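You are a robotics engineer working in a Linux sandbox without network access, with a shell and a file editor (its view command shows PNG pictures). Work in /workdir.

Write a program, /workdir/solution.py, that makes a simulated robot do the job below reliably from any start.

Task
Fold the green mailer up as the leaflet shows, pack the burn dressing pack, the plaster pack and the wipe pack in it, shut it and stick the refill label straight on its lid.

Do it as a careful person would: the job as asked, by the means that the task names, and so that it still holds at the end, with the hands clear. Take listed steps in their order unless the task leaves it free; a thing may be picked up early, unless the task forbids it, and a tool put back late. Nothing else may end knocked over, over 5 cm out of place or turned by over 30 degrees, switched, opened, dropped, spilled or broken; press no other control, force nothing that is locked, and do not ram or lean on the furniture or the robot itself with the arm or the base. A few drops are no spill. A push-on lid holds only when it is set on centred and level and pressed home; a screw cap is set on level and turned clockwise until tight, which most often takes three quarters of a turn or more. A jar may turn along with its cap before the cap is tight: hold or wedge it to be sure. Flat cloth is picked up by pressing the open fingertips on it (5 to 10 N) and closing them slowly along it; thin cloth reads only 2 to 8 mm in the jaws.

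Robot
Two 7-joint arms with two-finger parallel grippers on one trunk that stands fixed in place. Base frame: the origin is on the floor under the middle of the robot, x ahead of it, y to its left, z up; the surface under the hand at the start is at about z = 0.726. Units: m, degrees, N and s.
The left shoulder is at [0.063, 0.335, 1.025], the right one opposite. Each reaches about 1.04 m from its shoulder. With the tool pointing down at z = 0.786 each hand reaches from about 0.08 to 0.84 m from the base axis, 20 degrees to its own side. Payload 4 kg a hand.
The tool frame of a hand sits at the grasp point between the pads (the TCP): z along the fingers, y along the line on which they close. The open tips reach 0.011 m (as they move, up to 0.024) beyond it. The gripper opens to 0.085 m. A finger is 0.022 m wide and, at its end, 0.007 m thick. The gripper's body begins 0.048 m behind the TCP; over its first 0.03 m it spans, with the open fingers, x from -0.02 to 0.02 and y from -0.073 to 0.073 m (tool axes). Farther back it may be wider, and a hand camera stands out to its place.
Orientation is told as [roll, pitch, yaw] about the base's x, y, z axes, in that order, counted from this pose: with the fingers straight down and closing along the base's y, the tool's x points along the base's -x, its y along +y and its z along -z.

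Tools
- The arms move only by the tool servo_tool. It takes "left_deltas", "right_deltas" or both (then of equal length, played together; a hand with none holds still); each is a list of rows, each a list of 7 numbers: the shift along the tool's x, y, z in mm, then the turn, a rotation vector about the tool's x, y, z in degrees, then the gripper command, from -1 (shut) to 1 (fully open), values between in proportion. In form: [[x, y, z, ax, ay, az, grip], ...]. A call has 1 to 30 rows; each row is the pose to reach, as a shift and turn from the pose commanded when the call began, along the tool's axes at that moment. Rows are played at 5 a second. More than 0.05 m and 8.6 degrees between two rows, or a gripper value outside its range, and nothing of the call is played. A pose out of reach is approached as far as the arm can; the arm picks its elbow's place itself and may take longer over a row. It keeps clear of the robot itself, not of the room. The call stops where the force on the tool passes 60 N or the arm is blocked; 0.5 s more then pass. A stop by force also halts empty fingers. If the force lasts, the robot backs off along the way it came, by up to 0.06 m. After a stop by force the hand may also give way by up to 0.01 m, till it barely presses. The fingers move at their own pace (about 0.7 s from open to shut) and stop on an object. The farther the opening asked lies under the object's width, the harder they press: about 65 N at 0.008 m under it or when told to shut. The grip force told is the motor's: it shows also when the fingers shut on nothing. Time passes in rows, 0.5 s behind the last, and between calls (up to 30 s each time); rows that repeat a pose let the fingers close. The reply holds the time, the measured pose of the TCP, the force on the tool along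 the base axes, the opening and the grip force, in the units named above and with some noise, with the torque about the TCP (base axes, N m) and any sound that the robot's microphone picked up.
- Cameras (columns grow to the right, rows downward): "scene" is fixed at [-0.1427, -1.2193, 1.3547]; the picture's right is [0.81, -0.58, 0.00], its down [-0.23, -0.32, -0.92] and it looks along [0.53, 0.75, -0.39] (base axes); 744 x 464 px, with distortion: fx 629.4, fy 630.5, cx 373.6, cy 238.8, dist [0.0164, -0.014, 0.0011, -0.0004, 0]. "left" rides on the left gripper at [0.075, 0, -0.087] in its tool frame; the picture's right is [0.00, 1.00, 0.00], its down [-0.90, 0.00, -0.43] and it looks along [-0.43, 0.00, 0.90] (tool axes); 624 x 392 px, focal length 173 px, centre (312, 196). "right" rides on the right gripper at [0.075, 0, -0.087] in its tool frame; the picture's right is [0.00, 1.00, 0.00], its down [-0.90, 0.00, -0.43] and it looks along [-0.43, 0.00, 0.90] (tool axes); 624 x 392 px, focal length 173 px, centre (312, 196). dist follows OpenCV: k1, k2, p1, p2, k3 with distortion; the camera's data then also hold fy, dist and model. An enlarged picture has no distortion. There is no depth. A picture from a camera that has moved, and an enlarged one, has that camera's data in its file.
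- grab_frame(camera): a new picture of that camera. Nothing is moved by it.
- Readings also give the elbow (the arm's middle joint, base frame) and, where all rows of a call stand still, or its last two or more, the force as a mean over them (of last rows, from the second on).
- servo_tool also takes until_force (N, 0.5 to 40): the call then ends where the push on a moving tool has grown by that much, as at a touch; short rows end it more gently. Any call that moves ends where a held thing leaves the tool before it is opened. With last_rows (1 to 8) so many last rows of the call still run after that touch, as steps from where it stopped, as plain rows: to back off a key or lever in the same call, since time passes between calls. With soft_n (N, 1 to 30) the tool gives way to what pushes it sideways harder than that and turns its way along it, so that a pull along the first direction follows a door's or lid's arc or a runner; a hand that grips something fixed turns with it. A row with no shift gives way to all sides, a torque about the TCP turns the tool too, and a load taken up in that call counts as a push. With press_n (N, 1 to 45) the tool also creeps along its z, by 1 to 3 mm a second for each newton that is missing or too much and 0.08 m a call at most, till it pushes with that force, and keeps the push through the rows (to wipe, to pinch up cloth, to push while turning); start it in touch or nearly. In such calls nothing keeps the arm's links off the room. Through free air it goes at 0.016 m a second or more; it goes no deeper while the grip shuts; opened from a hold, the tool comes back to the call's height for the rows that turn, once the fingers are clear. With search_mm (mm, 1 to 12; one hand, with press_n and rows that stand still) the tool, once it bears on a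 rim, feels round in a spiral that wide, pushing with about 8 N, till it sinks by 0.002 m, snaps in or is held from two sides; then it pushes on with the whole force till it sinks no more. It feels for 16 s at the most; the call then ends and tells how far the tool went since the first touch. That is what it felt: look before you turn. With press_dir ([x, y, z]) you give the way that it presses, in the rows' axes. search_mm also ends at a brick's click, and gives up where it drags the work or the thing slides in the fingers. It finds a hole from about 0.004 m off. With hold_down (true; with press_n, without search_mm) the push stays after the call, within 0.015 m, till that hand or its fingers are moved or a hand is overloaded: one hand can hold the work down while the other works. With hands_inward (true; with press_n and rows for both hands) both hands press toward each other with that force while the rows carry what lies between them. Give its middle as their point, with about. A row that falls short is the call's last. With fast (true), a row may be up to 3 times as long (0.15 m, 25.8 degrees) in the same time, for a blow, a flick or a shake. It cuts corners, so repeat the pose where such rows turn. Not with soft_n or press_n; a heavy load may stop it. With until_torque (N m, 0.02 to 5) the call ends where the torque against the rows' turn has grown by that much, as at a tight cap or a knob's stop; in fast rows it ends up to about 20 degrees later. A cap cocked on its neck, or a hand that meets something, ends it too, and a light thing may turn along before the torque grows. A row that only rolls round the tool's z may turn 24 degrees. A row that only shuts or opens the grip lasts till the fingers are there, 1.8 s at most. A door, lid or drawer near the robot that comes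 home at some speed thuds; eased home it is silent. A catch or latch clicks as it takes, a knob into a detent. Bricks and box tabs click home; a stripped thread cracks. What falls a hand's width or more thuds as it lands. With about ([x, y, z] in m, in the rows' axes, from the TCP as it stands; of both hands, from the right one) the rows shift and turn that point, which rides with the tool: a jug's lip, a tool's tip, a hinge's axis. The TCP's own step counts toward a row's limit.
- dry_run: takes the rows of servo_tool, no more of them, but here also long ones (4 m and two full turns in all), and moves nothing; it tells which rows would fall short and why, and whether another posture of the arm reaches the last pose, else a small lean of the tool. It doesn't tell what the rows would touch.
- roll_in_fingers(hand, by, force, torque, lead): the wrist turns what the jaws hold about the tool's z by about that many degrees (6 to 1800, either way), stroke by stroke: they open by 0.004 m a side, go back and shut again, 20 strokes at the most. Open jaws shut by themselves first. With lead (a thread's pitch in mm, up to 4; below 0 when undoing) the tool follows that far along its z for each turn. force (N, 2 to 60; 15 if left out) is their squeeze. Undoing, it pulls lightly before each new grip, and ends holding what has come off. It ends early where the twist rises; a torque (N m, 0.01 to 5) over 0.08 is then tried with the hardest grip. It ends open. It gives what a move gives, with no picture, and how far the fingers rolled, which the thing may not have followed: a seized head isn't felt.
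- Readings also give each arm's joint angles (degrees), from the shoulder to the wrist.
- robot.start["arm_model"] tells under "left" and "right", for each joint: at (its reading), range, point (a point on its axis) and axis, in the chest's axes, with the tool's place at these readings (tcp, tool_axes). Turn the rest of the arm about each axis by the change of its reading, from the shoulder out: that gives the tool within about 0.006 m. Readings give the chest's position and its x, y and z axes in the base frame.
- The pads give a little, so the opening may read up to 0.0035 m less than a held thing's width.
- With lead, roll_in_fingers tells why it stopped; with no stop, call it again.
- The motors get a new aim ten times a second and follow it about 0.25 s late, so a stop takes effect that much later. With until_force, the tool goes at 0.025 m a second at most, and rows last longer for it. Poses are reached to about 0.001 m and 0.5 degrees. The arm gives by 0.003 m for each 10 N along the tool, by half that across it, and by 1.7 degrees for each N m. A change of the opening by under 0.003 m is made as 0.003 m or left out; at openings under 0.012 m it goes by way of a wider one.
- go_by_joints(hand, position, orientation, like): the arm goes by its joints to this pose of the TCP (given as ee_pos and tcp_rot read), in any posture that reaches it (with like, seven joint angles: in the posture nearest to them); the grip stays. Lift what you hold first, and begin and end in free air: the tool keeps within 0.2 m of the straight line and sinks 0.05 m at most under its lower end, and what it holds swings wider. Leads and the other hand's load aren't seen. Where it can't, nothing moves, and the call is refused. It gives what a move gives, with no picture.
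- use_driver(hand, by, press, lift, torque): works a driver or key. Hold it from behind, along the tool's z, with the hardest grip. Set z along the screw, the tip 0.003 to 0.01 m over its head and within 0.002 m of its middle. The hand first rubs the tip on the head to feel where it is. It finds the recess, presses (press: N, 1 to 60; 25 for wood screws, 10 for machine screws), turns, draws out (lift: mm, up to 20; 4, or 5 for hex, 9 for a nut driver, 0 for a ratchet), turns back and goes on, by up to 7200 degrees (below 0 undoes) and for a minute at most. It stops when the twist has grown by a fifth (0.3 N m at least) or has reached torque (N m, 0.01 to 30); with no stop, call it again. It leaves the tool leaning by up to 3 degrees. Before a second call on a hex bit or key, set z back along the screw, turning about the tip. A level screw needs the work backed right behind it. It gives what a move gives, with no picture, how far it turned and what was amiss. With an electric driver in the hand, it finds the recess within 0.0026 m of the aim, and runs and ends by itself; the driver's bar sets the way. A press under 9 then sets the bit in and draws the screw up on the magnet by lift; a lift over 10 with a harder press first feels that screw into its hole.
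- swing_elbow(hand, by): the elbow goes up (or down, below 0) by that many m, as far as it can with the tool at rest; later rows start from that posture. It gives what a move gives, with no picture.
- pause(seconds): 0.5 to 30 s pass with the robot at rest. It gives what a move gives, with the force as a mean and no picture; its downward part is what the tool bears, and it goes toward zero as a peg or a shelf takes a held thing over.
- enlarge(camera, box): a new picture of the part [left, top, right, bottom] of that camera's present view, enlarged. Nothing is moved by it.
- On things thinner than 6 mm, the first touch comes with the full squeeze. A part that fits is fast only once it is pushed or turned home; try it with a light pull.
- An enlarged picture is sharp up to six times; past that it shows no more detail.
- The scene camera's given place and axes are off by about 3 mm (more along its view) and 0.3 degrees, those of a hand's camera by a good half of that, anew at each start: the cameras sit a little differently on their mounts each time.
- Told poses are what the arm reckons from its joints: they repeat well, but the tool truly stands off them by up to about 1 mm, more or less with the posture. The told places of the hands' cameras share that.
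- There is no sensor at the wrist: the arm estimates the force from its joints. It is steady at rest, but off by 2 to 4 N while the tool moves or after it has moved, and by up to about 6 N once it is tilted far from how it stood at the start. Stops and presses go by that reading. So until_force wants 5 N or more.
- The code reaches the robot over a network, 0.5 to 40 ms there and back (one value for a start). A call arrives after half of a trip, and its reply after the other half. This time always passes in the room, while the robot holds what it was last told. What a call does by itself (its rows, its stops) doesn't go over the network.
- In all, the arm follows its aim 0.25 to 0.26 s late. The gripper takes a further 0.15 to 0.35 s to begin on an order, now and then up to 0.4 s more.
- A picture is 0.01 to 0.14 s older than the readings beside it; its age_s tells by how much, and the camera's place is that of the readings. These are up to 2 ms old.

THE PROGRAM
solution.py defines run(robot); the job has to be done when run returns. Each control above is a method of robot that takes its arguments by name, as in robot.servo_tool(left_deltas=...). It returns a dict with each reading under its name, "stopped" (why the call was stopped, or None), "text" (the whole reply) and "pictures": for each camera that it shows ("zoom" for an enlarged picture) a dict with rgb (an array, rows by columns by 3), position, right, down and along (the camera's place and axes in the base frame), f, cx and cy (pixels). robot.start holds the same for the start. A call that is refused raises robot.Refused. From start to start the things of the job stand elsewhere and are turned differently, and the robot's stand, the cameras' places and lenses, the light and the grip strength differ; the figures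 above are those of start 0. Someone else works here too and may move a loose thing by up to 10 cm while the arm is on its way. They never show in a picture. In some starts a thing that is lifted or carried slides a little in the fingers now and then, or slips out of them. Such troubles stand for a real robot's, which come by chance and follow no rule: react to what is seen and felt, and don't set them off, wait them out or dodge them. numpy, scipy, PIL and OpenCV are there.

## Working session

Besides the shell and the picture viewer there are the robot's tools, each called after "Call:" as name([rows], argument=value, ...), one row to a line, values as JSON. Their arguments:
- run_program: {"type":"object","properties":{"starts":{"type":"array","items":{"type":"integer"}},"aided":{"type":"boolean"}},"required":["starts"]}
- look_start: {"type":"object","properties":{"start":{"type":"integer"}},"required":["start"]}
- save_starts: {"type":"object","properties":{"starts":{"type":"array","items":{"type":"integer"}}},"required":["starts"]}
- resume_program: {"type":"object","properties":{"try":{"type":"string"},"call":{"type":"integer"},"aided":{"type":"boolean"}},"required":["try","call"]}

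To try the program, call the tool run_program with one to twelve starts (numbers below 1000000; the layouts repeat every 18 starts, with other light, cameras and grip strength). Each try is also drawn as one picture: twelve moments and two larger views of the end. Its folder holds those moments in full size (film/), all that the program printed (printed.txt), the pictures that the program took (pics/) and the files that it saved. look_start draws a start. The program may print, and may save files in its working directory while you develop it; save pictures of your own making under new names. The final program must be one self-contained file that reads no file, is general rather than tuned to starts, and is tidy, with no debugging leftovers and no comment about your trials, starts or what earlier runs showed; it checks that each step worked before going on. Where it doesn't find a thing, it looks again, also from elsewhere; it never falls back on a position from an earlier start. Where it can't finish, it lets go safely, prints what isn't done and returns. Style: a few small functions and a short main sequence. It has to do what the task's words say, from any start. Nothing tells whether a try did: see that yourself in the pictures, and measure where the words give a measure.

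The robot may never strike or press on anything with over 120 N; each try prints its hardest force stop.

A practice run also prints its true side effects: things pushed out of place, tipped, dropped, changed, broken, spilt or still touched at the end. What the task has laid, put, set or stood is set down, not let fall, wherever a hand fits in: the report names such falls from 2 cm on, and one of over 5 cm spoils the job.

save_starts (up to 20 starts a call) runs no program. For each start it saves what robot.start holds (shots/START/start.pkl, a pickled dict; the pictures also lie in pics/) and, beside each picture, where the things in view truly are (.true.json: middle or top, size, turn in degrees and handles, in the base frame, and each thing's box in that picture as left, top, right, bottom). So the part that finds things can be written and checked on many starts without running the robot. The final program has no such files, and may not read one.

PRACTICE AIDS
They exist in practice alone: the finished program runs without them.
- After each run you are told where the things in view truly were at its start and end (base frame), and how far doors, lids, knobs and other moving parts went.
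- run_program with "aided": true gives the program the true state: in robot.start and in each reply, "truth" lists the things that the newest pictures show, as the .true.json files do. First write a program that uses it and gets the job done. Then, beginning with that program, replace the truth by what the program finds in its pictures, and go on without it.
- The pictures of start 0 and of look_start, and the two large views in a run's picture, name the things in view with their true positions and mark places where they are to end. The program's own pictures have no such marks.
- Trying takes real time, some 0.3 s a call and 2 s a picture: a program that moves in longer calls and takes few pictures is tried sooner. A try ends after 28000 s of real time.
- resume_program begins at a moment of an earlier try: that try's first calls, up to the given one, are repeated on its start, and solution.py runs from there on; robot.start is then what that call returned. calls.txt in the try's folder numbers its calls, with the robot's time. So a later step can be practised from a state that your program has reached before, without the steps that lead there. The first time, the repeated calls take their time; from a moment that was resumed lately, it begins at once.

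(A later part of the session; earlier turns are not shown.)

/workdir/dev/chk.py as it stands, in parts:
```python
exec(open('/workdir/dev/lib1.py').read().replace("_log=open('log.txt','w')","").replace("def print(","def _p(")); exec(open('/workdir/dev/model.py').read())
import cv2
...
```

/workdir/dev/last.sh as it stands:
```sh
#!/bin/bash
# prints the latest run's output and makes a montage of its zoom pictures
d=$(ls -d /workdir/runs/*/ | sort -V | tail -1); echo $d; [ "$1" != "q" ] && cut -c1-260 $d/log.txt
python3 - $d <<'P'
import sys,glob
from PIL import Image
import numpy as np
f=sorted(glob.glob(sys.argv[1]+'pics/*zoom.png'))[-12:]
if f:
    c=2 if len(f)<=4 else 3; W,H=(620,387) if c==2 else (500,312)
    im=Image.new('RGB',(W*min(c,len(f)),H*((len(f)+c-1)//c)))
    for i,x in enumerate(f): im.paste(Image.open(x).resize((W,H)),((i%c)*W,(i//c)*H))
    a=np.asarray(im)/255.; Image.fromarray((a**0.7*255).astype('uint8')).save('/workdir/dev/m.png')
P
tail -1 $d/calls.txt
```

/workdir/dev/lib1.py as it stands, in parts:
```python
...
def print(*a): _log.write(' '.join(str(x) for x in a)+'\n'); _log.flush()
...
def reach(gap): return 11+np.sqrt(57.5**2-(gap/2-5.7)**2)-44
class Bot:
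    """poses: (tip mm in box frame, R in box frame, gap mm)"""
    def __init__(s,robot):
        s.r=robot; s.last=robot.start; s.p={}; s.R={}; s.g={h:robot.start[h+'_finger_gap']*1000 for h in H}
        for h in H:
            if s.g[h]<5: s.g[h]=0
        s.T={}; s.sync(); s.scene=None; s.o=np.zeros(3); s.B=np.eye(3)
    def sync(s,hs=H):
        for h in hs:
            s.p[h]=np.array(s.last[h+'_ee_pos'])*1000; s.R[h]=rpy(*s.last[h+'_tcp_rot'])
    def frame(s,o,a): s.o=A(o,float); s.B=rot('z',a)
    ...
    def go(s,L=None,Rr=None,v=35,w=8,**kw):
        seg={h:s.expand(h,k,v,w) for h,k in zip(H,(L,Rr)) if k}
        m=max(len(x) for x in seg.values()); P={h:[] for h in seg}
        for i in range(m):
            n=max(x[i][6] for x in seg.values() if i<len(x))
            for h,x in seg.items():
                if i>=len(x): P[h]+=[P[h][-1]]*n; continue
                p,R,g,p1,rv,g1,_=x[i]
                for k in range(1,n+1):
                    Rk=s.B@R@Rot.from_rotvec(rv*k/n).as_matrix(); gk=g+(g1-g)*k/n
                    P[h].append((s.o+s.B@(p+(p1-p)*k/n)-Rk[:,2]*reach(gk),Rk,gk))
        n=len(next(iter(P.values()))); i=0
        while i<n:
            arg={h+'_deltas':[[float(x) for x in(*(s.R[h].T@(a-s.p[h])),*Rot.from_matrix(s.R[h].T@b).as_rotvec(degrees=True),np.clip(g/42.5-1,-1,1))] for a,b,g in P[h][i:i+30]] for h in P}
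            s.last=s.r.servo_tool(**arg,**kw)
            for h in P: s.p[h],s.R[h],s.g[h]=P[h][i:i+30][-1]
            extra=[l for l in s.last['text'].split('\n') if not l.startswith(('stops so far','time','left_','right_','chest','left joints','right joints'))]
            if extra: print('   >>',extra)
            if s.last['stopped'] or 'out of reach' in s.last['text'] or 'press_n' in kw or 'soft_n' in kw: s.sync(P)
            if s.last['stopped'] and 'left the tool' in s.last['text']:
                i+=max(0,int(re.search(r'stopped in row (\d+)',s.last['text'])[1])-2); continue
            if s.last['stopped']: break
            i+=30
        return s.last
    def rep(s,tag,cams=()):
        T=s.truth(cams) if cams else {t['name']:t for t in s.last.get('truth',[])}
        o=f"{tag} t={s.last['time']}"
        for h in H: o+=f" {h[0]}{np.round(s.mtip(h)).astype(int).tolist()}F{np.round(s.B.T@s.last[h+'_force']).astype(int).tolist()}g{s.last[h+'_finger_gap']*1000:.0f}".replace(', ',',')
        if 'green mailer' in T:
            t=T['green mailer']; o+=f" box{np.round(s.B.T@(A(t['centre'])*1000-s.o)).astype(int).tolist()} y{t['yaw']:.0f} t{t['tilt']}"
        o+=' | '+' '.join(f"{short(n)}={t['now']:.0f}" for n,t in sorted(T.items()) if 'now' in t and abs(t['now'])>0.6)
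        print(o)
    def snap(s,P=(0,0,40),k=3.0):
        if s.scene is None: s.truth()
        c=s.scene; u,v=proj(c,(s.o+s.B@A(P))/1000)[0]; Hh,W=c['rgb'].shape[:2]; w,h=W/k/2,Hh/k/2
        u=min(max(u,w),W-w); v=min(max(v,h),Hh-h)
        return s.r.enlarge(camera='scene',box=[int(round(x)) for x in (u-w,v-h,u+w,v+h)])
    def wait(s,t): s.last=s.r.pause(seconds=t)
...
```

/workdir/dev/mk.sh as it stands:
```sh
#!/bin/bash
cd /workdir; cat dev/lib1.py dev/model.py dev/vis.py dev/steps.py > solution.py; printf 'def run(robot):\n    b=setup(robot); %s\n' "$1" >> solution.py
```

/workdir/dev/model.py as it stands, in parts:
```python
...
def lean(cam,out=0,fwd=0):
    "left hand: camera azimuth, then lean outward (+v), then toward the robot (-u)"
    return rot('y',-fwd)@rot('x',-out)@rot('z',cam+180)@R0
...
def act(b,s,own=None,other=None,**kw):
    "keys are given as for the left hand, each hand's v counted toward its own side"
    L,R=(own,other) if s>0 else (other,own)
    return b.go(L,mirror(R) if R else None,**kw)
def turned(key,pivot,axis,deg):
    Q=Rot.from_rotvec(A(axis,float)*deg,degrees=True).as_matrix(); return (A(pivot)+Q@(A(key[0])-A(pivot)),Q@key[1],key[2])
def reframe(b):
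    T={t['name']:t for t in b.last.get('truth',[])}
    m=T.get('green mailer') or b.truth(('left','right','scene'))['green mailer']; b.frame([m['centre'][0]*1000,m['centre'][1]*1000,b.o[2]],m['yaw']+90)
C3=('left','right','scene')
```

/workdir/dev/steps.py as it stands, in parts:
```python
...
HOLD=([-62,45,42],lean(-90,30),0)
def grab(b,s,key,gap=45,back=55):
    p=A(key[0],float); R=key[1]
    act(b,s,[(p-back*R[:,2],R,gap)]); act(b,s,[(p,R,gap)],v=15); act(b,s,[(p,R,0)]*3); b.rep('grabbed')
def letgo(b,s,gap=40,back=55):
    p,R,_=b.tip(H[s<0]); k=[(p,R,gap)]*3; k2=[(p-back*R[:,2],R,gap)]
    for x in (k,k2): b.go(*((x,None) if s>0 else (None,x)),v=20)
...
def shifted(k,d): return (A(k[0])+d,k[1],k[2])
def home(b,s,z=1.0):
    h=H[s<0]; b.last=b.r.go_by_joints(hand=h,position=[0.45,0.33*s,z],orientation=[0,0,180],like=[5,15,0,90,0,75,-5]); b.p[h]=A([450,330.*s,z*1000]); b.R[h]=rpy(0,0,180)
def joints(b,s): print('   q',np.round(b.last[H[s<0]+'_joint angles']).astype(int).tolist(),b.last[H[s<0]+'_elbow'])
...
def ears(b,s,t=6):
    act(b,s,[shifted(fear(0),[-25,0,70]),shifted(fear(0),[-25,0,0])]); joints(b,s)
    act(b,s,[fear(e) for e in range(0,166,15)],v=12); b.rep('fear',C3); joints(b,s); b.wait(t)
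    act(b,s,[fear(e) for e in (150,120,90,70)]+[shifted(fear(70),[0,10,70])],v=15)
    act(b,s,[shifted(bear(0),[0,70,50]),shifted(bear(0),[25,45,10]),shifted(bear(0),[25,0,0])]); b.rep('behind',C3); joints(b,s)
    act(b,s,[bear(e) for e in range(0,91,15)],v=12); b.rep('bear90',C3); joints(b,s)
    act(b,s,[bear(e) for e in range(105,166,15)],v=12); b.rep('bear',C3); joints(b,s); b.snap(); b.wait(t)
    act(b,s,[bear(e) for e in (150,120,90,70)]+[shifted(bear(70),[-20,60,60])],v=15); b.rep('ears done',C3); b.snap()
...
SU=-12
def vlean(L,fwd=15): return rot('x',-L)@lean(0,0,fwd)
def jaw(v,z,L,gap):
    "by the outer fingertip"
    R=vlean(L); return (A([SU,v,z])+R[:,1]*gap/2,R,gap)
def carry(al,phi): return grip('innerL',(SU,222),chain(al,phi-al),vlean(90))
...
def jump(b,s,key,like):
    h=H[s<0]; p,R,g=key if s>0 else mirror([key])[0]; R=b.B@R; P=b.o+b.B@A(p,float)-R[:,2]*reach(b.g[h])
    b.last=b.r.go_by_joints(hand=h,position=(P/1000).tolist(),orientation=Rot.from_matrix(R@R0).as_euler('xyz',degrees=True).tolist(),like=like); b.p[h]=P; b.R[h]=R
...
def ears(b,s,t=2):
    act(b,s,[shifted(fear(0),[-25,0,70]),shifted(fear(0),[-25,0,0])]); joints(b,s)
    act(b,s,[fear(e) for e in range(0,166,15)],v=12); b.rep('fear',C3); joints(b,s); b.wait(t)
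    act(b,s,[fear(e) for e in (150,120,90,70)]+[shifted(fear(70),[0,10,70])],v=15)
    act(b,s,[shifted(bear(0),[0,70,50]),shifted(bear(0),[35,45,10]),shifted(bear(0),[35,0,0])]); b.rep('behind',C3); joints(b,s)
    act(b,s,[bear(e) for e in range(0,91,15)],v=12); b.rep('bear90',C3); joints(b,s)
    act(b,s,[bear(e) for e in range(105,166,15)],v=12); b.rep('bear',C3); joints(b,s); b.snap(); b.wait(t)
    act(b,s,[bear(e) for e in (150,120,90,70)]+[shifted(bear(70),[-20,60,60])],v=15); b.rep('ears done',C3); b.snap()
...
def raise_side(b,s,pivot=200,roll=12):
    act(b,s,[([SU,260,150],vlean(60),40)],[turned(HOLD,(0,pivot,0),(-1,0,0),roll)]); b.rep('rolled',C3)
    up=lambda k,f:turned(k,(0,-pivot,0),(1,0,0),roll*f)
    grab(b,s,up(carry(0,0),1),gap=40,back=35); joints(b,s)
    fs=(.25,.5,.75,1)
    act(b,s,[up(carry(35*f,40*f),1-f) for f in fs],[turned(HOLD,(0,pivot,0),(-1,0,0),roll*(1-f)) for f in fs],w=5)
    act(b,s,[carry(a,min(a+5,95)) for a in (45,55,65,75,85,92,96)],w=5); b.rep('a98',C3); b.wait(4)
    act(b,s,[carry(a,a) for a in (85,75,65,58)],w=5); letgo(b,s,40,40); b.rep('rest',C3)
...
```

```bash
cd /workdir && dev/last.sh
```

```text
/workdir/runs/028_start12/
   q [-7, 70, -47, 40, -6, 65, 80] [0.4499, -0.3831, 1.175]
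nudged t=188.7 l[-62,46,52]F[-4,7,19]g3 r[45,-60,204]F[2,-1,3]g0 box[0, 0, 4] y-94 t2 | B=92 F=92 lbe=-10 lfe=1 llw=1 lwt=1 lid=7
after t=193.5 l[-62,46,52]F[-3,6,19]g3 r[1,-230,229]F[1,0,4]g0 box[0, -1, 2] y-94 t0 | B=88 F=90 lbe=-11 lfe=1 liw=1 llw=1 lwt=1 lid=2 rfe=77
   q [-48, 80, -50, 105, -48, 23, 63] [0.3339, -0.6397, 1.103]
touch t=201.0 l[-62,46,52]F[-3,6,18]g3 r[-13,-112,67]F[2,0,2]g64 box[0, -1, 2] y-94 t0 | B=88 F=90 lfe=1 rbe=89 rfe=77
L45 t=204.1 l[-62,46,52]F[-3,6,18]g3 r[-12,-77,59]F[1,-1,2]g64 box[0, -1, 2] y-94 t0 | B=88 F=90 lfe=1 lid=2 rbe=89 rfe=89
L25 t=207.0 l[-62,46,52]F[-3,6,19]g3 r[-13,-76,45]F[2,0,2]g51 box[0, -1, 2] y-94 t0 | B=88 F=90 lfe=1 lid=2 rbe=89 rfe=89
L12 t=208.6 l[-62,46,52]F[-3,5,19]g3 r[-12,-84,36]F[1,0,2]g34 box[0, -1, 2] y-94 t0 | B=88 F=90 lfe=1 rbe=89 rfe=90
L0 t=210.2 l[-62,46,52]F[-3,5,19]g3 r[-13,-95,28]F[2,1,0]g10 box[0, -1, 2] y-94 t0 | B=88 F=90 lfe=1 rbe=89 rfe=91
squeezed t=211.6 l[-62,46,52]F[-3,5,19]g3 r[-13,-95,29]F[1,1,0]g6 box[0, -1, 2] y-94 t0 | B=88 F=90 lfe=1 rbe=89 rfe=91
released t=214.1 l[-62,46,52]F[-3,5,18]g3 r[-30,-94,96]F[2,-1,1]g40 box[0, -1, 2] y-94 t0 | B=88 F=90 lfe=1 lid=2 rbe=89 rfe=91
153 214.2 s enlarge
```

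```bash
cd /workdir && diff <(head -112 runs/027_start12/calls.txt) <(head -112 runs/028_start12/calls.txt) | head -40; ls runs/028_start12/film; cat runs/028_start12/printed.txt | head
```

```text
60,112c60,112
< 60 127.0 s go_by_joints
< 61 127.0 s grab_frame
< 62 127.0 s grab_frame
< 63 127.0 s grab_frame
< 64 128.6 s servo_tool
< 65 129.9 s servo_tool
< 66 131.5 s servo_tool
< 67 134.6 s servo_tool
< 68 139.2 s servo_tool
< 69 139.2 s grab_frame
< 70 139.2 s grab_frame
< 71 139.2 s grab_frame
< 72 141.8 s pause
< 73 144.7 s servo_tool
< 74 148.6 s servo_tool
< 75 148.6 s grab_frame
< 76 148.7 s grab_frame
< 77 148.7 s grab_frame
< 78 152.3 s servo_tool
< 79 152.4 s grab_frame
< 80 152.4 s grab_frame
< 81 152.4 s grab_frame
< 82 155.0 s servo_tool
< 83 155.0 s grab_frame
< 84 155.0 s grab_frame
< 85 155.0 s grab_frame
< 86 155.1 s enlarge
< 87 157.6 s pause
< 88 161.1 s servo_tool
< 89 161.1 s grab_frame
< 90 161.2 s grab_frame
< 91 161.2 s grab_frame
< 92 161.2 s enlarge
< 93 162.6 s servo_tool
< 94 162.6 s grab_frame
< 95 162.6 s grab_frame
< 96 162.6 s grab_frame
< 97 163.8 s servo_tool
< 98 164.9 s servo_tool
00_119s.png
01_136s.png
02_146s.png
03_165s.png
04_177s.png
05_189s.png
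06_194s.png
07_204s.png
08_207s.png
09_210s.png
10_212s.png
11_214s.png
```

View /workdir/runs/028_start12/film.png

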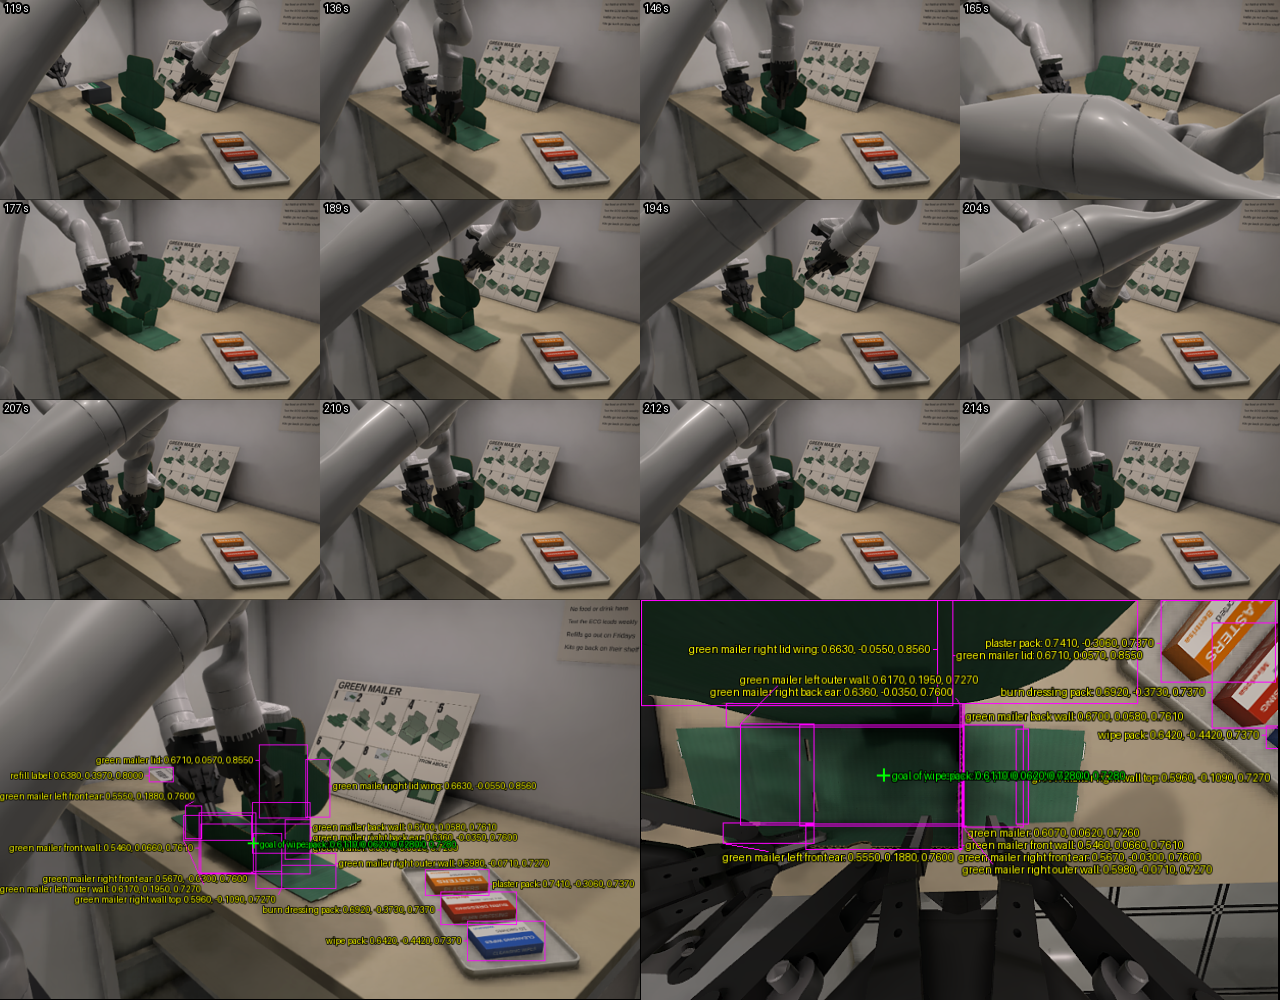

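```bash
cd /workdir
dev/mk.sh 'grab(b,1,HOLD); ears(b,-1); raise_side(b,-1); nudge(b,-1); roll_in(b,-1)'
```

```text
(no output)
```

Call:
resume_program(try="026_start12", call=60, aided=true)

```text
start 12: the program ran to its end; ended at 212 s after 92 calls; force stops 0; side effects: refill front is still touched; refill right inner is still touched; picture: runs/029_start12/film.png
truly, at the start (base frame, m): green mailer middle [0.617, 0.078, 0.726], turned -88.0 degrees; burn dressing pack middle [0.692, -0.373, 0.737], turned 144.0 degrees; green mailer inside top [0.621, 0.078, 0.728], turned -88.0 degrees; plaster pack middle [0.741, -0.306, 0.737], turned 142.0 degrees; wipe pack middle [0.642, -0.442, 0.737], turned 146.0 degrees; refill label middle [0.638, 0.397, 0.8], turned -102.0 degrees; green mailer right inner wall middle [0.624, -0.13, 0.726], turned to 0.0 degrees (shut 90.0, open 0.0); green mailer right front ear middle [0.527, -0.047, 0.726], turned to -0.0 degrees (shut 90.0, open 0.0); green mailer right wall top middle [0.623, -0.092, 0.726], turned to 0.0 degrees (shut 90.0, open 0.0); green mailer left front ear middle [0.519, 0.198, 0.726], turned to -0.0 degrees (shut 90.0, open 0.0); green mailer front wall middle [0.522, 0.075, 0.726], turned to 0.0 degrees (shut 90.0, open 0.0); green mailer right outer wall middle [0.621, -0.055, 0.726], turned to 0.0 degrees (shut 90.0, open 0.0); refill tray middle [0.692, -0.373, 0.732], turned 144.0 degrees; green mailer left outer wall middle [0.613, 0.211, 0.726], turned to 0.0 degrees (shut 90.0, open 0.0); green mailer left wall top middle [0.612, 0.249, 0.726], turned to 0.0 degrees (shut 90.0, open 0.0); green mailer left inner wall middle [0.611, 0.286, 0.726], turned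 to 0.0 degrees (shut 90.0, open 0.0)
truly, at the end (base frame, m): green mailer middle [0.605, 0.065, 0.726], turned -94.0 degrees; burn dressing pack middle [0.692, -0.373, 0.737], turned 144.0 degrees; green mailer inside top [0.609, 0.065, 0.728], turned -94.0 degrees; plaster pack middle [0.741, -0.306, 0.737], turned 142.0 degrees; wipe pack middle [0.642, -0.442, 0.737], turned 146.0 degrees; refill label middle [0.638, 0.397, 0.8], turned -102.0 degrees; green mailer right inner wall middle [0.598, -0.035, 0.804], turned to 38.4 degrees (shut 90.0, open 0.0); green mailer front wall middle [0.544, 0.069, 0.761], turned to 89.8 degrees (shut 90.0, open 0.0); green mailer left front ear middle [0.553, 0.192, 0.76], turned to 0.9 degrees (shut 90.0, open 0.0); green mailer right wall top middle [0.596, -0.068, 0.788], turned to 61.2 degrees (shut 90.0, open 0.0); green mailer right front ear middle [0.565, -0.027, 0.76], turned to 89.3 degrees (shut 90.0, open 0.0); green mailer right outer wall middle [0.597, -0.051, 0.756], turned to 57.5 degrees (shut 90.0, open 0.0); green mailer right back ear middle [0.635, -0.033, 0.762], turned to 87.9 degrees (shut 90.0, open 0.0); green mailer right lid wing middle [0.669, -0.052, 0.855], turned to 0.0 degrees (shut 90.0, open 0.0); green mailer left outer wall middle [0.614, 0.198, 0.727], turned to 0.4 degrees (shut 90.0, open 0.0); green mailer back wall middle [0.67, 0.061, 0.761], turned to 85.3 degrees (shut 90.0, open 0.0)
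truly, parts that move: green mailer right inner wall turns from 90 (shut) to 0 (open) degrees: 0 at the start, 0 to 68.3 on the way, 38.4 at the end; green mailer right front ear turns from 90 (shut) to 0 (open) degrees: -0 at the start, -0 to 172 on the way, 89.3 at the end; green mailer right wall top turns from 90 (shut) to 0 (open) degrees: 0 at the start, 0 to 98.9 on the way, 61.2 at the end; green mailer left front ear turns from 90 (shut) to 0 (open) degrees: -0 at the start, -0 to 0.9 on the way, 0.9 at the end; green mailer front wall turns from 90 (shut) to 0 (open) degrees: 0 at the start, 0 to 92.2 on the way, 89.8 at the end; green mailer right outer wall turns from 90 (shut) to 0 (open) degrees: 0 at the start, -0.3 to 90.6 on the way, 57.5 at the end; green mailer left outer wall turns from 90 (shut) to 0 (open) degrees: 0 at the start, 0 to 2.3 on the way, 0.4 at the end; green mailer left wall top turns from 90 (shut) to 0 (open) degrees: 0 at the start, 0 to 4.9 on the way, 1.2 at the end
```

```bash
cd /workdir && dev/last.sh | grep -v "^   q" | tail -18
```

```text
behind t=149.7 l[-62,45,42]F[-2,-1,0]g3 r[109,-141,20]F[2,0,2]g0 box[1, 3, 2] y-94 t0 | B=82 F=90 lfe=1 lwt=1 rbe=-7 rwt=1
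bear90 t=153.4 l[-62,46,42]F[-2,1,0]g3 r[17,-106,25]F[2,0,1]g0 box[1, 3, 2] y-94 t0 | B=85 F=90 lfe=1 rbe=86 rfe=97 rwt=1
bear t=156.0 l[-61,46,42]F[-1,1,1]g3 r[48,-53,24]F[0,0,4]g0 box[2, 3, 2] y-94 t0 | B=75 F=90 lfe=1 rbe=160 rfe=97 rwt=1
ears done t=162.2 l[-62,45,42]F[-1,0,1]g3 r[2,-181,83]F[3,0,2]g0 box[1, 3, 2] y-94 t0 | F=90 lfe=1 lwt=1 rbe=89 rfe=77 rwt=1
rolled t=163.6 l[-62,58,73]F[-1,1,0]g3 r[-12,-260,150]F[2,1,2]g40 box[1, 7, 38] y-94 t12 | B=75 F=85 lbe=-13 lfe=1 liw=4 low=2 lwt=5 rfe=77 rwt=1
grabbed t=167.0 l[-61,58,73]F[-2,0,0]g3 r[-12,-213,88]F[1,2,4]g3 box[1, 8, 42] y-94 t12 | B=74 F=90 lbe=-13 lfe=1 low=2 lwt=2 rfe=77
a98 t=172.2 l[-61,46,42]F[-1,3,2]g3 r[-13,-88,130]F[0,-5,10]g3 box[1, 4, 2] y-94 t0 | F=90 lfe=1 lwt=1 rbe=91 rfe=95 riw=2 row=90 rwt=4
rest t=180.9 l[-61,46,42]F[0,2,1]g3 r[-23,-185,138]F[3,0,0]g40 box[1, 3, 2] y-94 t0 | B=75 F=90 lfe=1 lwt=1 rfe=96 riw=1 row=48 rwt=1
nudged t=188.2 l[-62,46,42]F[-1,1,0]g3 r[44,-60,202]F[2,3,2]g0 box[1, 3, 4] y-94 t2 | B=92 F=92 lbe=-13 lfe=1 llw=1 lwt=1 lid=7
after t=192.3 l[-62,46,42]F[-1,2,0]g3 r[-1,-230,229]F[1,0,2]g0 box[2, 3, 2] y-94 t0 | B=88 F=90 lbe=-13 lfe=1 liw=1 llw=1 lwt=1 lid=1 rfe=96
touch t=198.8 l[-62,46,42]F[-1,2,1]g3 r[-13,-112,65]F[0,-1,1]g64 box[2, 4, 2] y-94 t0 | B=86 F=90 lfe=1 lwt=1 rbe=90 rfe=96 riw=1 row=90 rwt=2
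L45 t=201.8 l[-61,46,42]F[-1,3,1]g3 r[-13,-78,58]F[2,-1,3]g64 box[2, 4, 2] y-94 t0 | B=86 F=90 lfe=1 lid=1 rbe=93 rfe=97 riw=9 row=90 rwt=73
L25 t=204.6 l[-62,45,42]F[-1,-1,-1]g3 r[-13,-76,45]F[1,0,5]g52 box[1, 2, 2] y-94 t0 | B=86 F=90 lfe=1 rbe=90 rfe=96 riw=15 row=90 rwt=99
L12 t=206.2 l[-62,45,42]F[-1,-2,1]g3 r[-13,-84,35]F[1,2,2]g34 box[1, 2, 2] y-94 t0 | B=86 F=90 lfe=1 rbe=90 rfe=94 riw=48 row=90 rwt=99
L0 t=207.8 l[-62,43,42]F[-1,-3,2]g3 r[-13,-89,34]F[3,7,9]g22 box[1, 0, 2] y-94 t0 | B=86 F=90 lfe=1 rbe=90 rfe=90 riw=65 row=89 rwt=97
squeezed t=209.2 l[-62,43,42]F[0,-4,3]g3 r[-13,-89,34]F[2,6,10]g21 box[1, 0, 2] y-94 t0 | B=86 F=90 lfe=1 rbe=90 rfe=90 riw=67 row=89 rwt=96
released t=211.9 l[-62,46,42]F[-1,1,1]g3 r[-31,-96,95]F[2,0,2]g40 box[1, 3, 2] y-94 t0 | B=85 F=90 lfe=1 rbe=88 rfe=89 riw=38 row=57 rwt=61
152 212.0 s enlarge
```

```bash
cd /workdir && cat >> dev/steps.py <<'E'
def roll_in(b,s):
    act(b,s,[jaw(240,110,65,64),jaw(240,20,66,64)]); joints(b,s)
    act(b,s,[jaw(190,22,66,64),jaw(150,36,66,64),jaw(125,37,66,64)],v=12); b.rep('touch',C3)
    for kk in (((101,37,62,64),(100,36,45,64),(100,35,35,60),(100,32,25,52)),((100,28,18,45),(100,22,12,40)),((100,17,5,36),(100,14,0,32)),((100,13,0,22),),((100,12,0,10),)):
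        act(b,s,[jaw(*k) for k in kk],v=5,w=3); b.rep(f'L{kk[-1][2]}',C3); print(b.last[H[s<0]+'_grasp_force'])
    act(b,s,[jaw(98.5,12,0,7)]*4); b.rep('squeezed',C3)
    letgo(b,s,40,70); b.rep('released',C3); b.snap()
E
dev/mk.sh 'roll_in(b,-1)'; grep "192\.[0-9] s servo" runs/029_start12/calls.txt
```

```text
118 192.3 s servo_tool
```

Call:
resume_program(try="029_start12", call=118, aided=true)

```text
start 12: the program ran to its end; ended at 215 s after 38 calls; force stops 0; side effects: refill front is still touched; picture: runs/030_start12/film.png
truly, at the start (base frame, m): green mailer middle [0.617, 0.078, 0.726], turned -88.0 degrees; burn dressing pack middle [0.692, -0.373, 0.737], turned 144.0 degrees; green mailer inside top [0.621, 0.078, 0.728], turned -88.0 degrees; plaster pack middle [0.741, -0.306, 0.737], turned 142.0 degrees; wipe pack middle [0.642, -0.442, 0.737], turned 146.0 degrees; refill label middle [0.638, 0.397, 0.8], turned -102.0 degrees; green mailer right inner wall middle [0.624, -0.13, 0.726], turned to 0.0 degrees (shut 90.0, open 0.0); green mailer right front ear middle [0.527, -0.047, 0.726], turned to -0.0 degrees (shut 90.0, open 0.0); green mailer right wall top middle [0.623, -0.092, 0.726], turned to 0.0 degrees (shut 90.0, open 0.0); green mailer left front ear middle [0.519, 0.198, 0.726], turned to -0.0 degrees (shut 90.0, open 0.0); green mailer front wall middle [0.522, 0.075, 0.726], turned to 0.0 degrees (shut 90.0, open 0.0); green mailer right outer wall middle [0.621, -0.055, 0.726], turned to 0.0 degrees (shut 90.0, open 0.0); refill tray middle [0.692, -0.373, 0.732], turned 144.0 degrees; green mailer left outer wall middle [0.613, 0.211, 0.726], turned to 0.0 degrees (shut 90.0, open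 0.0); green mailer left wall top middle [0.612, 0.249, 0.726], turned to 0.0 degrees (shut 90.0, open 0.0); green mailer left inner wall middle [0.611, 0.286, 0.726], turned to 0.0 degrees (shut 90.0, open 0.0)
truly, at the end (base frame, m): green mailer middle [0.605, 0.065, 0.726], turned -94.0 degrees; burn dressing pack middle [0.692, -0.373, 0.737], turned 144.0 degrees; green mailer inside top [0.609, 0.065, 0.728], turned -94.0 degrees; plaster pack middle [0.741, -0.306, 0.737], turned 142.0 degrees; wipe pack middle [0.642, -0.442, 0.737], turned 146.0 degrees; refill label middle [0.638, 0.397, 0.8], turned -102.0 degrees; green mailer right wall top middle [0.598, -0.03, 0.796], turned to 78.9 degrees (shut 90.0, open 0.0); green mailer front wall middle [0.544, 0.069, 0.761], turned to 89.8 degrees (shut 90.0, open 0.0); green mailer right front ear middle [0.564, -0.028, 0.76], turned to 89.6 degrees (shut 90.0, open 0.0); green mailer right inner wall middle [0.599, -0.026, 0.763], turned to 100.4 degrees (shut 90.0, open 0.0); green mailer left front ear middle [0.553, 0.191, 0.76], turned to 0.9 degrees (shut 90.0, open 0.0); green mailer right outer wall middle [0.598, -0.033, 0.761], turned to 89.7 degrees (shut 90.0, open 0.0); green mailer right back ear middle [0.635, -0.033, 0.762], turned to 89.5 degrees (shut 90.0, open 0.0); green mailer right lid wing middle [0.667, -0.053, 0.856], turned to 0.0 degrees (shut 90.0, open 0.0); green mailer left outer wall middle [0.614, 0.198, 0.727], turned to 0.4 degrees (shut 90.0, open 0.0); green mailer back wall middle [0.669, 0.06, 0.761], turned to 85.8 degrees (shut 90.0, open 0.0)
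truly, parts that move: green mailer right inner wall turns from 90 (shut) to 0 (open) degrees: 0 at the start, 0 to 109.3 on the way, 100.4 at the end; green mailer right front ear turns from 90 (shut) to 0 (open) degrees: -0 at the start, -0 to 172 on the way, 89.6 at the end; green mailer right wall top turns from 90 (shut) to 0 (open) degrees: 0 at the start, 0 to 98.9 on the way, 78.9 at the end; green mailer left front ear turns from 90 (shut) to 0 (open) degrees: -0 at the start, -0 to 0.9 on the way, 0.9 at the end; green mailer front wall turns from 90 (shut) to 0 (open) degrees: 0 at the start, 0 to 92.2 on the way, 89.8 at the end; green mailer right outer wall turns from 90 (shut) to 0 (open) degrees: 0 at the start, -0.3 to 90.6 on the way, 89.7 at the end; green mailer left outer wall turns from 90 (shut) to 0 (open) degrees: 0 at the start, 0 to 2.3 on the way, 0.4 at the end; green mailer left wall top turns from 90 (shut) to 0 (open) degrees: 0 at the start, 0 to 4.9 on the way, 1.2 at the end
```

```bash
cd /workdir && dev/last.sh | grep -v "^   q" | tail -18
```

```text
/workdir/runs/030_start12/
touch t=198.8 l[-63,43,42]F[-1,3,0]g3 r[-12,-113,66]F[0,0,1]g64 box[0, 1, 2] y-94 t0 | B=86 F=90 lbe=-13 lfe=1 lwt=1 rbe=90 rfe=96 riw=2 row=90 rwt=4
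L25 t=204.0 l[-64,42,42]F[-2,2,0]g3 r[-12,-77,44]F[2,1,4]g52 box[-1, 0, 2] y-94 t0 | B=86 F=90 lfe=1 lwt=1 lid=1 rbe=90 rfe=96 riw=16 row=90 rwt=98
2.3
L12 t=206.3 l[-63,42,42]F[-1,1,0]g3 r[-12,-81,26]F[2,2,2]g40 box[-1, 0, 2] y-94 t0 | B=86 F=90 lfe=1 rbe=90 rfe=94 riw=46 row=90 rwt=99
1.0
L0 t=208.4 l[-64,42,42]F[-1,1,1]g3 r[-12,-85,15]F[1,0,2]g32 box[-1, 0, 2] y-94 t0 | B=86 F=90 lfe=1 rbe=90 rfe=93 riw=60 row=90 rwt=99
1.0
L0 t=209.6 l[-63,42,42]F[-1,2,2]g3 r[-12,-88,15]F[0,2,5]g25 box[-1, 0, 2] y-94 t0 | B=86 F=90 lfe=1 rbe=90 rfe=92 riw=76 row=89 rwt=88
13.7
L0 t=210.6 l[-63,43,42]F[-1,1,0]g3 r[-12,-94,16]F[2,2,7]g11 box[-1, 0, 2] y-94 t0 | B=86 F=90 lfe=1 rbe=90 rfe=90 riw=109 row=90 rwt=69
9.9
squeezed t=212.4 l[-63,43,42]F[-1,2,0]g3 r[-12,-95,16]F[2,1,7]g9 box[-1, 0, 2] y-94 t0 | B=86 F=90 lfe=1 rbe=90 rfe=90 riw=109 row=90 rwt=71
released t=214.9 l[-64,42,42]F[-2,2,1]g3 r[-30,-95,80]F[1,-1,0]g40 box[-1, 0, 2] y-94 t0 | B=86 F=90 lfe=1 rbe=90 rfe=90 riw=100 row=90 rwt=79
156 215.0 s enlarge
```

```bash
cd /workdir
cat >> dev/steps.py <<'E'
def roll_in(b,s):
    act(b,s,[jaw(245,110,65,64),jaw(245,75,66,64),jaw(210,34,66,64)]); joints(b,s)
    act(b,s,[jaw(150,36,66,64),jaw(125,37,66,64)],v=12); b.rep('touch',C3)
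    act(b,s,[jaw(*k) for k in ((101,37,62,64),(100,36,45,64),(100,35,35,60),(100,32,25,52),(100,28,18,45),(100,22,12,40),(100,17,5,36),(100,15,0,32),(100,15,0,22),(100,15,0,10))],v=6,w=4)
    act(b,s,[jaw(98.5,15,0,7)]*4); b.rep('squeezed',C3); print(b.last['text'][-300:])
    letgo(b,s,30,80); b.rep('released',C3); b.snap()
def shove(b,s,x,y,yaw=0):
    act(b,s,[shifted(HOLD,[0,0,1])]); b.frame([x,y,b.o[2]],yaw); act(b,s,[shifted(HOLD,[0,0,1]),HOLD],v=15,w=3); b.rep('shoved',C3)
def second(b):
    letgo(b,1); act(b,1,[([-60,230,150],lean(-90,30),0)]); reframe(b)
    act(b,-1,[shifted(HOLD,[0,50,100])]); grab(b,-1,HOLD); shove(b,-1,580,-40)
    ears(b,1); raise_side(b,1,100,18); roll_in(b,1); act(b,1,[([-20,200,200],lean(0,20))]); shove(b,-1,560,0); letgo(b,-1); b.rep('done',C3); home(b,1); home(b,-1); b.rep('home',C3)
E
dev/mk.sh 'second(b)'
```

```text
(no output)
```

Call:
resume_program(try="030_start12", call=156, aided=true)

```text
start 12: the program ran to its end; ended at 309 s after 93 calls; force stops 0; side effects: none; picture: runs/031_start12/film.png
truly, at the start (base frame, m): green mailer middle [0.617, 0.078, 0.726], turned -88.0 degrees; burn dressing pack middle [0.692, -0.373, 0.737], turned 144.0 degrees; green mailer inside top [0.621, 0.078, 0.728], turned -88.0 degrees; plaster pack middle [0.741, -0.306, 0.737], turned 142.0 degrees; wipe pack middle [0.642, -0.442, 0.737], turned 146.0 degrees; refill label middle [0.638, 0.397, 0.8], turned -102.0 degrees; green mailer right inner wall middle [0.624, -0.13, 0.726], turned to 0.0 degrees (shut 90.0, open 0.0); green mailer right front ear middle [0.527, -0.047, 0.726], turned to -0.0 degrees (shut 90.0, open 0.0); green mailer right wall top middle [0.623, -0.092, 0.726],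 turned to 0.0 degrees (shut 90.0, open 0.0); green mailer left front ear middle [0.519, 0.198, 0.726], turned to -0.0 degrees (shut 90.0, open 0.0); green mailer front wall middle [0.522, 0.075, 0.726], turned to 0.0 degrees (shut 90.0, open 0.0); green mailer right outer wall middle [0.621, -0.055, 0.726], turned to 0.0 degrees (shut 90.0, open 0.0); refill tray middle [0.692, -0.373, 0.732], turned 144.0 degrees; green mailer left outer wall middle [0.613, 0.211, 0.726], turned to 0.0 degrees (shut 90.0, open 0.0); green mailer left wall top middle [0.612, 0.249, 0.726], turned to 0.0 degrees (shut 90.0, open 0.0); green mailer left inner wall middle [0.611, 0.286, 0.726], turned to 0.0 degrees (shut 90.0, open 0.0)
truly, at the end (base frame, m): green mailer middle [0.575, 0.104, 0.726], turned -55.0 degrees; burn dressing pack middle [0.692, -0.373, 0.737], turned 144.0 degrees; green mailer inside top [0.578, 0.106, 0.728], turned -55.0 degrees; plaster pack middle [0.741, -0.306, 0.737], turned 142.0 degrees; wipe pack middle [0.642, -0.442, 0.737], turned 146.0 degrees; refill label middle [0.638, 0.397, 0.8], turned -102.0 degrees; green mailer left lid wing middle [0.564, 0.234, 0.856], turned to -1.4 degrees (shut 90.0, open 0.0); green mailer tuck flap middle [0.632, 0.144, 0.946], turned to -0.0 degrees (shut 90.0, open 0.0); green mailer left back ear middle [0.561, 0.243, 0.759], turned to -13.4 degrees (shut 90.0, open 0.0); green mailer left inner wall middle [0.455, 0.274, 0.727], turned to 0.5 degrees (shut 90.0, open 0.0); green mailer left wall top middle [0.477, 0.243, 0.726], turned to 0.3 degrees (shut 90.0, open 0.0); green mailer left front ear middle [0.454, 0.168, 0.76], turned to -1.3 degrees (shut 90.0, open 0.0); green mailer lid middle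 [0.629, 0.142, 0.855], turned to -0.8 degrees (shut 90.0, open 0.0); green mailer left outer wall middle [0.498, 0.212, 0.726], turned to 0.0 degrees (shut 90.0, open 0.0); label feeder middle [0.674, 0.389, 0.762], turned -102.0 degrees; green mailer back wall middle [0.626, 0.14, 0.761], turned to 88.5 degrees (shut 90.0, open 0.0)
truly, parts that move: green mailer right inner wall turns from 90 (shut) to 0 (open) degrees: 0 at the start, 0 to 109.3 on the way, 98.9 at the end; green mailer right front ear turns from 90 (shut) to 0 (open) degrees: -0 at the start, -0 to 96.5 on the way, 89.6 at the end; green mailer right wall top turns from 90 (shut) to 0 (open) degrees: 0 at the start, 0 to 98.9 on the way, 80.4 at the end; green mailer left front ear turns from 90 (shut) to 0 (open) degrees: -0 at the start, -1.5 to 0.9 on the way, -1.3 at the end; green mailer front wall turns from 90 (shut) to 0 (open) degrees: 0 at the start, 0 to 91.1 on the way, 90.7 at the end; green mailer right outer wall turns from 90 (shut) to 0 (open) degrees: 0 at the start, 0 to 90.4 on the way, 89.7 at the end; green mailer left outer wall turns from 90 (shut) to 0 (open) degrees: 0 at the start, 0 to 0.5 on the way, 0 at the end; green mailer left wall top turns from 90 (shut) to 0 (open) degrees: 0 at the start, 0 to 1.2 on the way, 0.3 at the end
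```

```bash
cd /workdir && dev/last.sh | tail -60
```

```text
/workdir/runs/031_start12/
   >> ['right hand out of reach, approached as far as the arm can: row 11 (row 11: joint 7 at its end (1 is at the shoulder); short by 0.002 m and 3.0 degrees)']
   >> ['right hand out of reach, approached as far as the arm can: row 1 (row 1: joint 7 at its end (1 is at the shoulder); short by 0.024 m and 5.0 degrees)']
   >> ['right hand out of reach, approached as far as the arm can: row 1 (row 1: joint 7 at its end (1 is at the shoulder); short by 0.011 m and 1.0 degrees)']
   >> ['right hand out of reach, approached as far as the arm can: row 1 (row 1: joint 7 at its end (1 is at the shoulder); short by 0.031 m and 3.0 degrees)']
grabbed t=226.6 l[-61,230,149]F[-1,0,0]g0 r[-59,-93,130]F[1,-1,2]g30 box[0, 0, 2] y-94 t0 | F=90 lfe=1 liw=1 lid=1 rbe=90 rfe=90 riw=100 row=90 rwt=79
   >> ['right hand out of reach, approached as far as the arm can: row 1 (row 1: joint 7 at its end (1 is at the shoulder); short by 0.032 m and 3.0 degrees)']
   >> ['right hand out of reach, approached as far as the arm can: row 1 (row 1: joint 7 at its end (1 is at the shoulder); short by 0.012 m and 2.0 degrees)']
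shoved t=228.5 l[-18,338,149]F[-1,0,0]g0 r[-40,15,127]F[1,-2,2]g0 box[26, 104, 2] y-94 t0 | F=90 lfe=1 liw=1 lid=1 rbe=90 rfe=90 riw=100 row=90 rwt=79
   q [4, 44, -28, 102, 18, 34, 52] [0.3532, 0.316, 1.327]
   >> ['left hand out of reach, approached as far as the arm can: row 17 (row 17: the arm would meet the other arm; short by 0.004 m and 0.0 degrees)']
fear t=235.6 l[-19,78,36]F[2,13,-2]g0 r[-40,9,128]F[-3,-13,3]g0 box[60, 93, 2] y-91 t0 | B=84 F=91 lfe=1 rfe=90 riw=100 row=90 rwt=80
   q [17, 54, -22, 77, 19, 52, 47] [0.3851, 0.2389, 1.276]
   >> ['left hand out of reach, approached as far as the arm can: row 1 (row 1: the arm would meet the other arm; short by 0.011 m and 1.0 degrees)']
behind t=242.8 l[107,130,26]F[-1,2,0]g0 r[-41,15,127]F[0,0,1]g0 box[122, 111, 2] y-103 t0 | B=84 F=91 lbe=-13 rfe=90 riw=99 row=90 rwt=80
   q [-7, 74, -23, 49, -23, 68, 6] [0.461, 0.3839, 1.141]
bear90 t=247.2 l[15,97,28]F[-3,0,1]g0 r[-41,15,127]F[1,0,0]g0 box[53, 104, 2] y-70 t0 | B=84 F=84 lfe=-2 rbe=90 rfe=90 riw=99 row=90 rwt=80
   q [0, 52, -19, 98, -42, 21, -11] [0.3881, 0.336, 1.288]
   >> ['left hand out of reach, approached as far as the arm can: row 10 (row 10: the arm would meet the other arm; short by 0.007 m and 3.0 degrees)']
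bear t=249.8 l[38,51,27]F[-3,8,2]g0 r[-39,10,125]F[3,-9,0]g0 box[34, 84, 2] y-61 t0 | B=84 F=84 lfe=-1 lid=-1 rbe=90 rfe=90 riw=99 row=90 rwt=80
   q [49, 51, 28, 94, -46, 20, -71] [0.2779, 0.0851, 1.288]
ears done t=255.9 l[1,177,84]F[-2,0,1]g0 r[-41,15,127]F[2,-2,0]g0 box[41, 104, 2] y-72 t0 | B=84 F=84 lbe=-13 lfe=-1 llw=-2 lid=-1 rfe=90 rwt=80
   >> ['right hand out of reach, approached as far as the arm can: row 1 (row 1: joint 7 at its end (1 is at the shoulder); short by 0.026 m and 6.0 degrees)']
rolled t=257.2 l[-3,196,102]F[-1,0,0]g10 r[-41,14,126]F[1,-1,2]g0 box[41, 104, 2] y-72 t0 | F=84 lbe=-13 lfe=-1 llw=-2 lid=-1 rfe=90 riw=99 rwt=80
   >> ['the left upper arm leant on something, up to 24 N', 'stopped in row 4 (left hand): the arm was blocked (upper arm on something outside); the commanded pose is now the measured one']
   >> ['the left upper arm leant on something, up to 5 N']
grabbed t=261.7 l[-12,206,100]F[-1,2,1]g0 r[-41,14,126]F[3,0,3]g0 box[41, 104, 2] y-72 t0 | F=84 lbe=-13 lfe=-1 llw=-2 rfe=90 riw=99 rwt=80
   q [-51, 78, -52, 104, -40, 32, 53] [0.3128, 0.6533, 1.119]
   >> ['right hand out of reach, approached as far as the arm can: row 1 (row 1: joint 7 at its end (1 is at the shoulder); short by 0.02 m and 4.0 degrees)', 'the left upper arm leant on something, up to 5 N']
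a98 t=266.4 l[-11,87,124]F[-1,2,2]g0 r[-42,13,125]F[3,-2,0]g0 box[41, 104, 2] y-72 t0 | B=84 F=84 lfe=-1 lid=-1 rbe=90 rfe=90 riw=99 row=90 rwt=80
rest t=275.1 l[-22,185,139]F[-2,1,1]g40 r[-41,13,125]F[2,1,1]g0 box[41, 104, 2] y-72 t0 | F=84 lbe=-13 lfe=-1 llw=-2 lid=-1 rfe=90 riw=99 row=90 rwt=80
   q [-45, 75, -46, 104, -50, 29, 63] [0.343, 0.6202, 1.1368]
touch t=279.8 l[-12,111,66]F[-1,1,0]g64 r[-41,13,125]F[2,-2,3]g0 box[41, 104, 2] y-72 t0 | B=84 F=84 lbe=-13 lfe=-1 llw=-2 lid=-1 rfe=90 riw=99 row=90 rwt=80
   >> ['heard: click, click']
squeezed t=287.4 l[0,79,44]F[4,-10,30]g38 r[-42,13,125]F[0,-3,2]g0 box[30, 122, 2] y-69 t0 | B=88 F=91 lbe=-13 lfe=-1 llw=-1 lid=-1 rfe=90 riw=99 row=90 rwt=80
_joint angles: [-15.7, 95.1, -116.7, 98.0, -87.2, -88.3, 175.4]
right_elbow: [0.46, -0.458, 0.9931]
left joints allow a turn about the tool's z of: [260.0, -190.0]
chest position: [-0.0004, -0.0002, 1.0246]
chest axes: [[1.0, 0.0, 0.0005], [0.0, 1.0, 0.0003], [-0.0005, -0.0003, 1.0]]
stops so far: 1
   >> ['stopped in row 4 (left hand): the held thing left the tool; the commanded pose is now the measured one']
released t=290.8 l[-33,96,93]F[-2,0,-1]g35 r[-41,13,125]F[2,1,1]g0 box[-8, 143, 2] y-56 t0 | B=88 F=91 lbe=-13 llw=-1 lid=-1 riw=99 row=90 rwt=80
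   >> ['right hand out of reach, approached as far as the arm can: row 1 (row 1: joint 7 at its end (1 is at the shoulder); short by 0.034 m and 5.0 degrees)']
   >> ['right hand out of reach, approached as far as the arm can: row 1 (row 1: joint 7 at its end (1 is at the shoulder); short by 0.012 m and 2.0 degrees)']
shoved t=293.9 l[0,160,201]F[-1,1,2]g35 r[-22,-27,125]F[2,0,2]g0 box[12, 103, 2] y-56 t0 | B=88 F=91 lbe=-13 llw=-1 lid=-1 riw=99 row=90 rwt=80
done t=296.3 l[0,160,200]F[-1,1,2]g35 r[-27,-53,173]F[2,0,1]g40 box[12, 103, 2] y-56 t0 | B=88 F=91 lbe=-13 llw=-1 lid=-1 riw=99 row=90 rwt=80
home t=308.5 l[-110,331,252]F[-1,0,0]g35 r[-110,-330,253]F[4,-2,-1]g40 box[15, 104, 2] y-55 t0 | B=88 lbe=-13 lfe=-1 llw=-1 lid=-1
249 308.6 s grab_frame
```

```bash
cd /workdir
python3 - <<'P'
s=open('/workdir/dev/lib1.py').read()
s=s.replace("            s.last=s.r.servo_tool(**arg,**kw)\n","            q0=s.last; s.last=s.r.servo_tool(**arg,**kw)\n            for h in P: REC.append((h,q0[h+'_joint angles'],[(s.p[h],s.R[h])]+[x[:2] for x in P[h][i:i+30]],s.last[h+'_joint angles'],s.last['text']))\n            pickle.dump(REC,open('rec.pkl','wb'))\n").replace("class Bot:","REC=[]\nclass Bot:")
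open('/workdir/dev/lib1.py','w').write(s)
P
cat >> dev/steps.py <<'E'
UP=[5,45,0,90,0,45,0]
def raise_side(b,s,pivot=200,roll=12):
    up=lambda k,f:turned(k,(0,-pivot,0),(1,0,0),roll*f)
    act(b,s,[([SU,260,190],vlean(50),40)]); k=up(carry(0,0),1); jump(b,s,shifted(k,-45*k[1][:,2]),[-15,65,-10,100,-75,60,80]); joints(b,s)
    act(b,s,None,[turned(HOLD,(0,pivot,0),(-1,0,0),roll)],w=4); b.rep('rolled',C3)
    grab(b,s,k,gap=40,back=35); joints(b,s)
    fs=(.25,.5,.75,1)
    act(b,s,[up(carry(35*f,40*f),1-f) for f in fs],[turned(HOLD,(0,pivot,0),(-1,0,0),roll*(1-f)) for f in fs],w=5)
    act(b,s,[carry(a,min(a+5,95)) for a in (45,55,65,75,85,92,96)],w=5); b.rep('a98',C3); joints(b,s); b.wait(4)
    act(b,s,[carry(a,a) for a in (85,75,65,58)],w=5); letgo(b,s,40,40); b.rep('rest',C3)
def second(b):
    letgo(b,1); act(b,1,[([-60,230,150],lean(-90,30),0)],[([-40,150,150],)]); reframe(b)
    jump(b,-1,shifted(HOLD,[0,50,100]),UP); grab(b,-1,HOLD); shove(b,-1,580,-40)
    ears(b,1); raise_side(b,1,100,18); roll_in(b,1); act(b,1,[([-40,150,200],)]); shove(b,-1,560,0); letgo(b,-1); b.rep('done',C3); home(b,1); home(b,-1); b.rep('home',C3)
E
dev/mk.sh 'second(b)'
```

```text
(no output)
```

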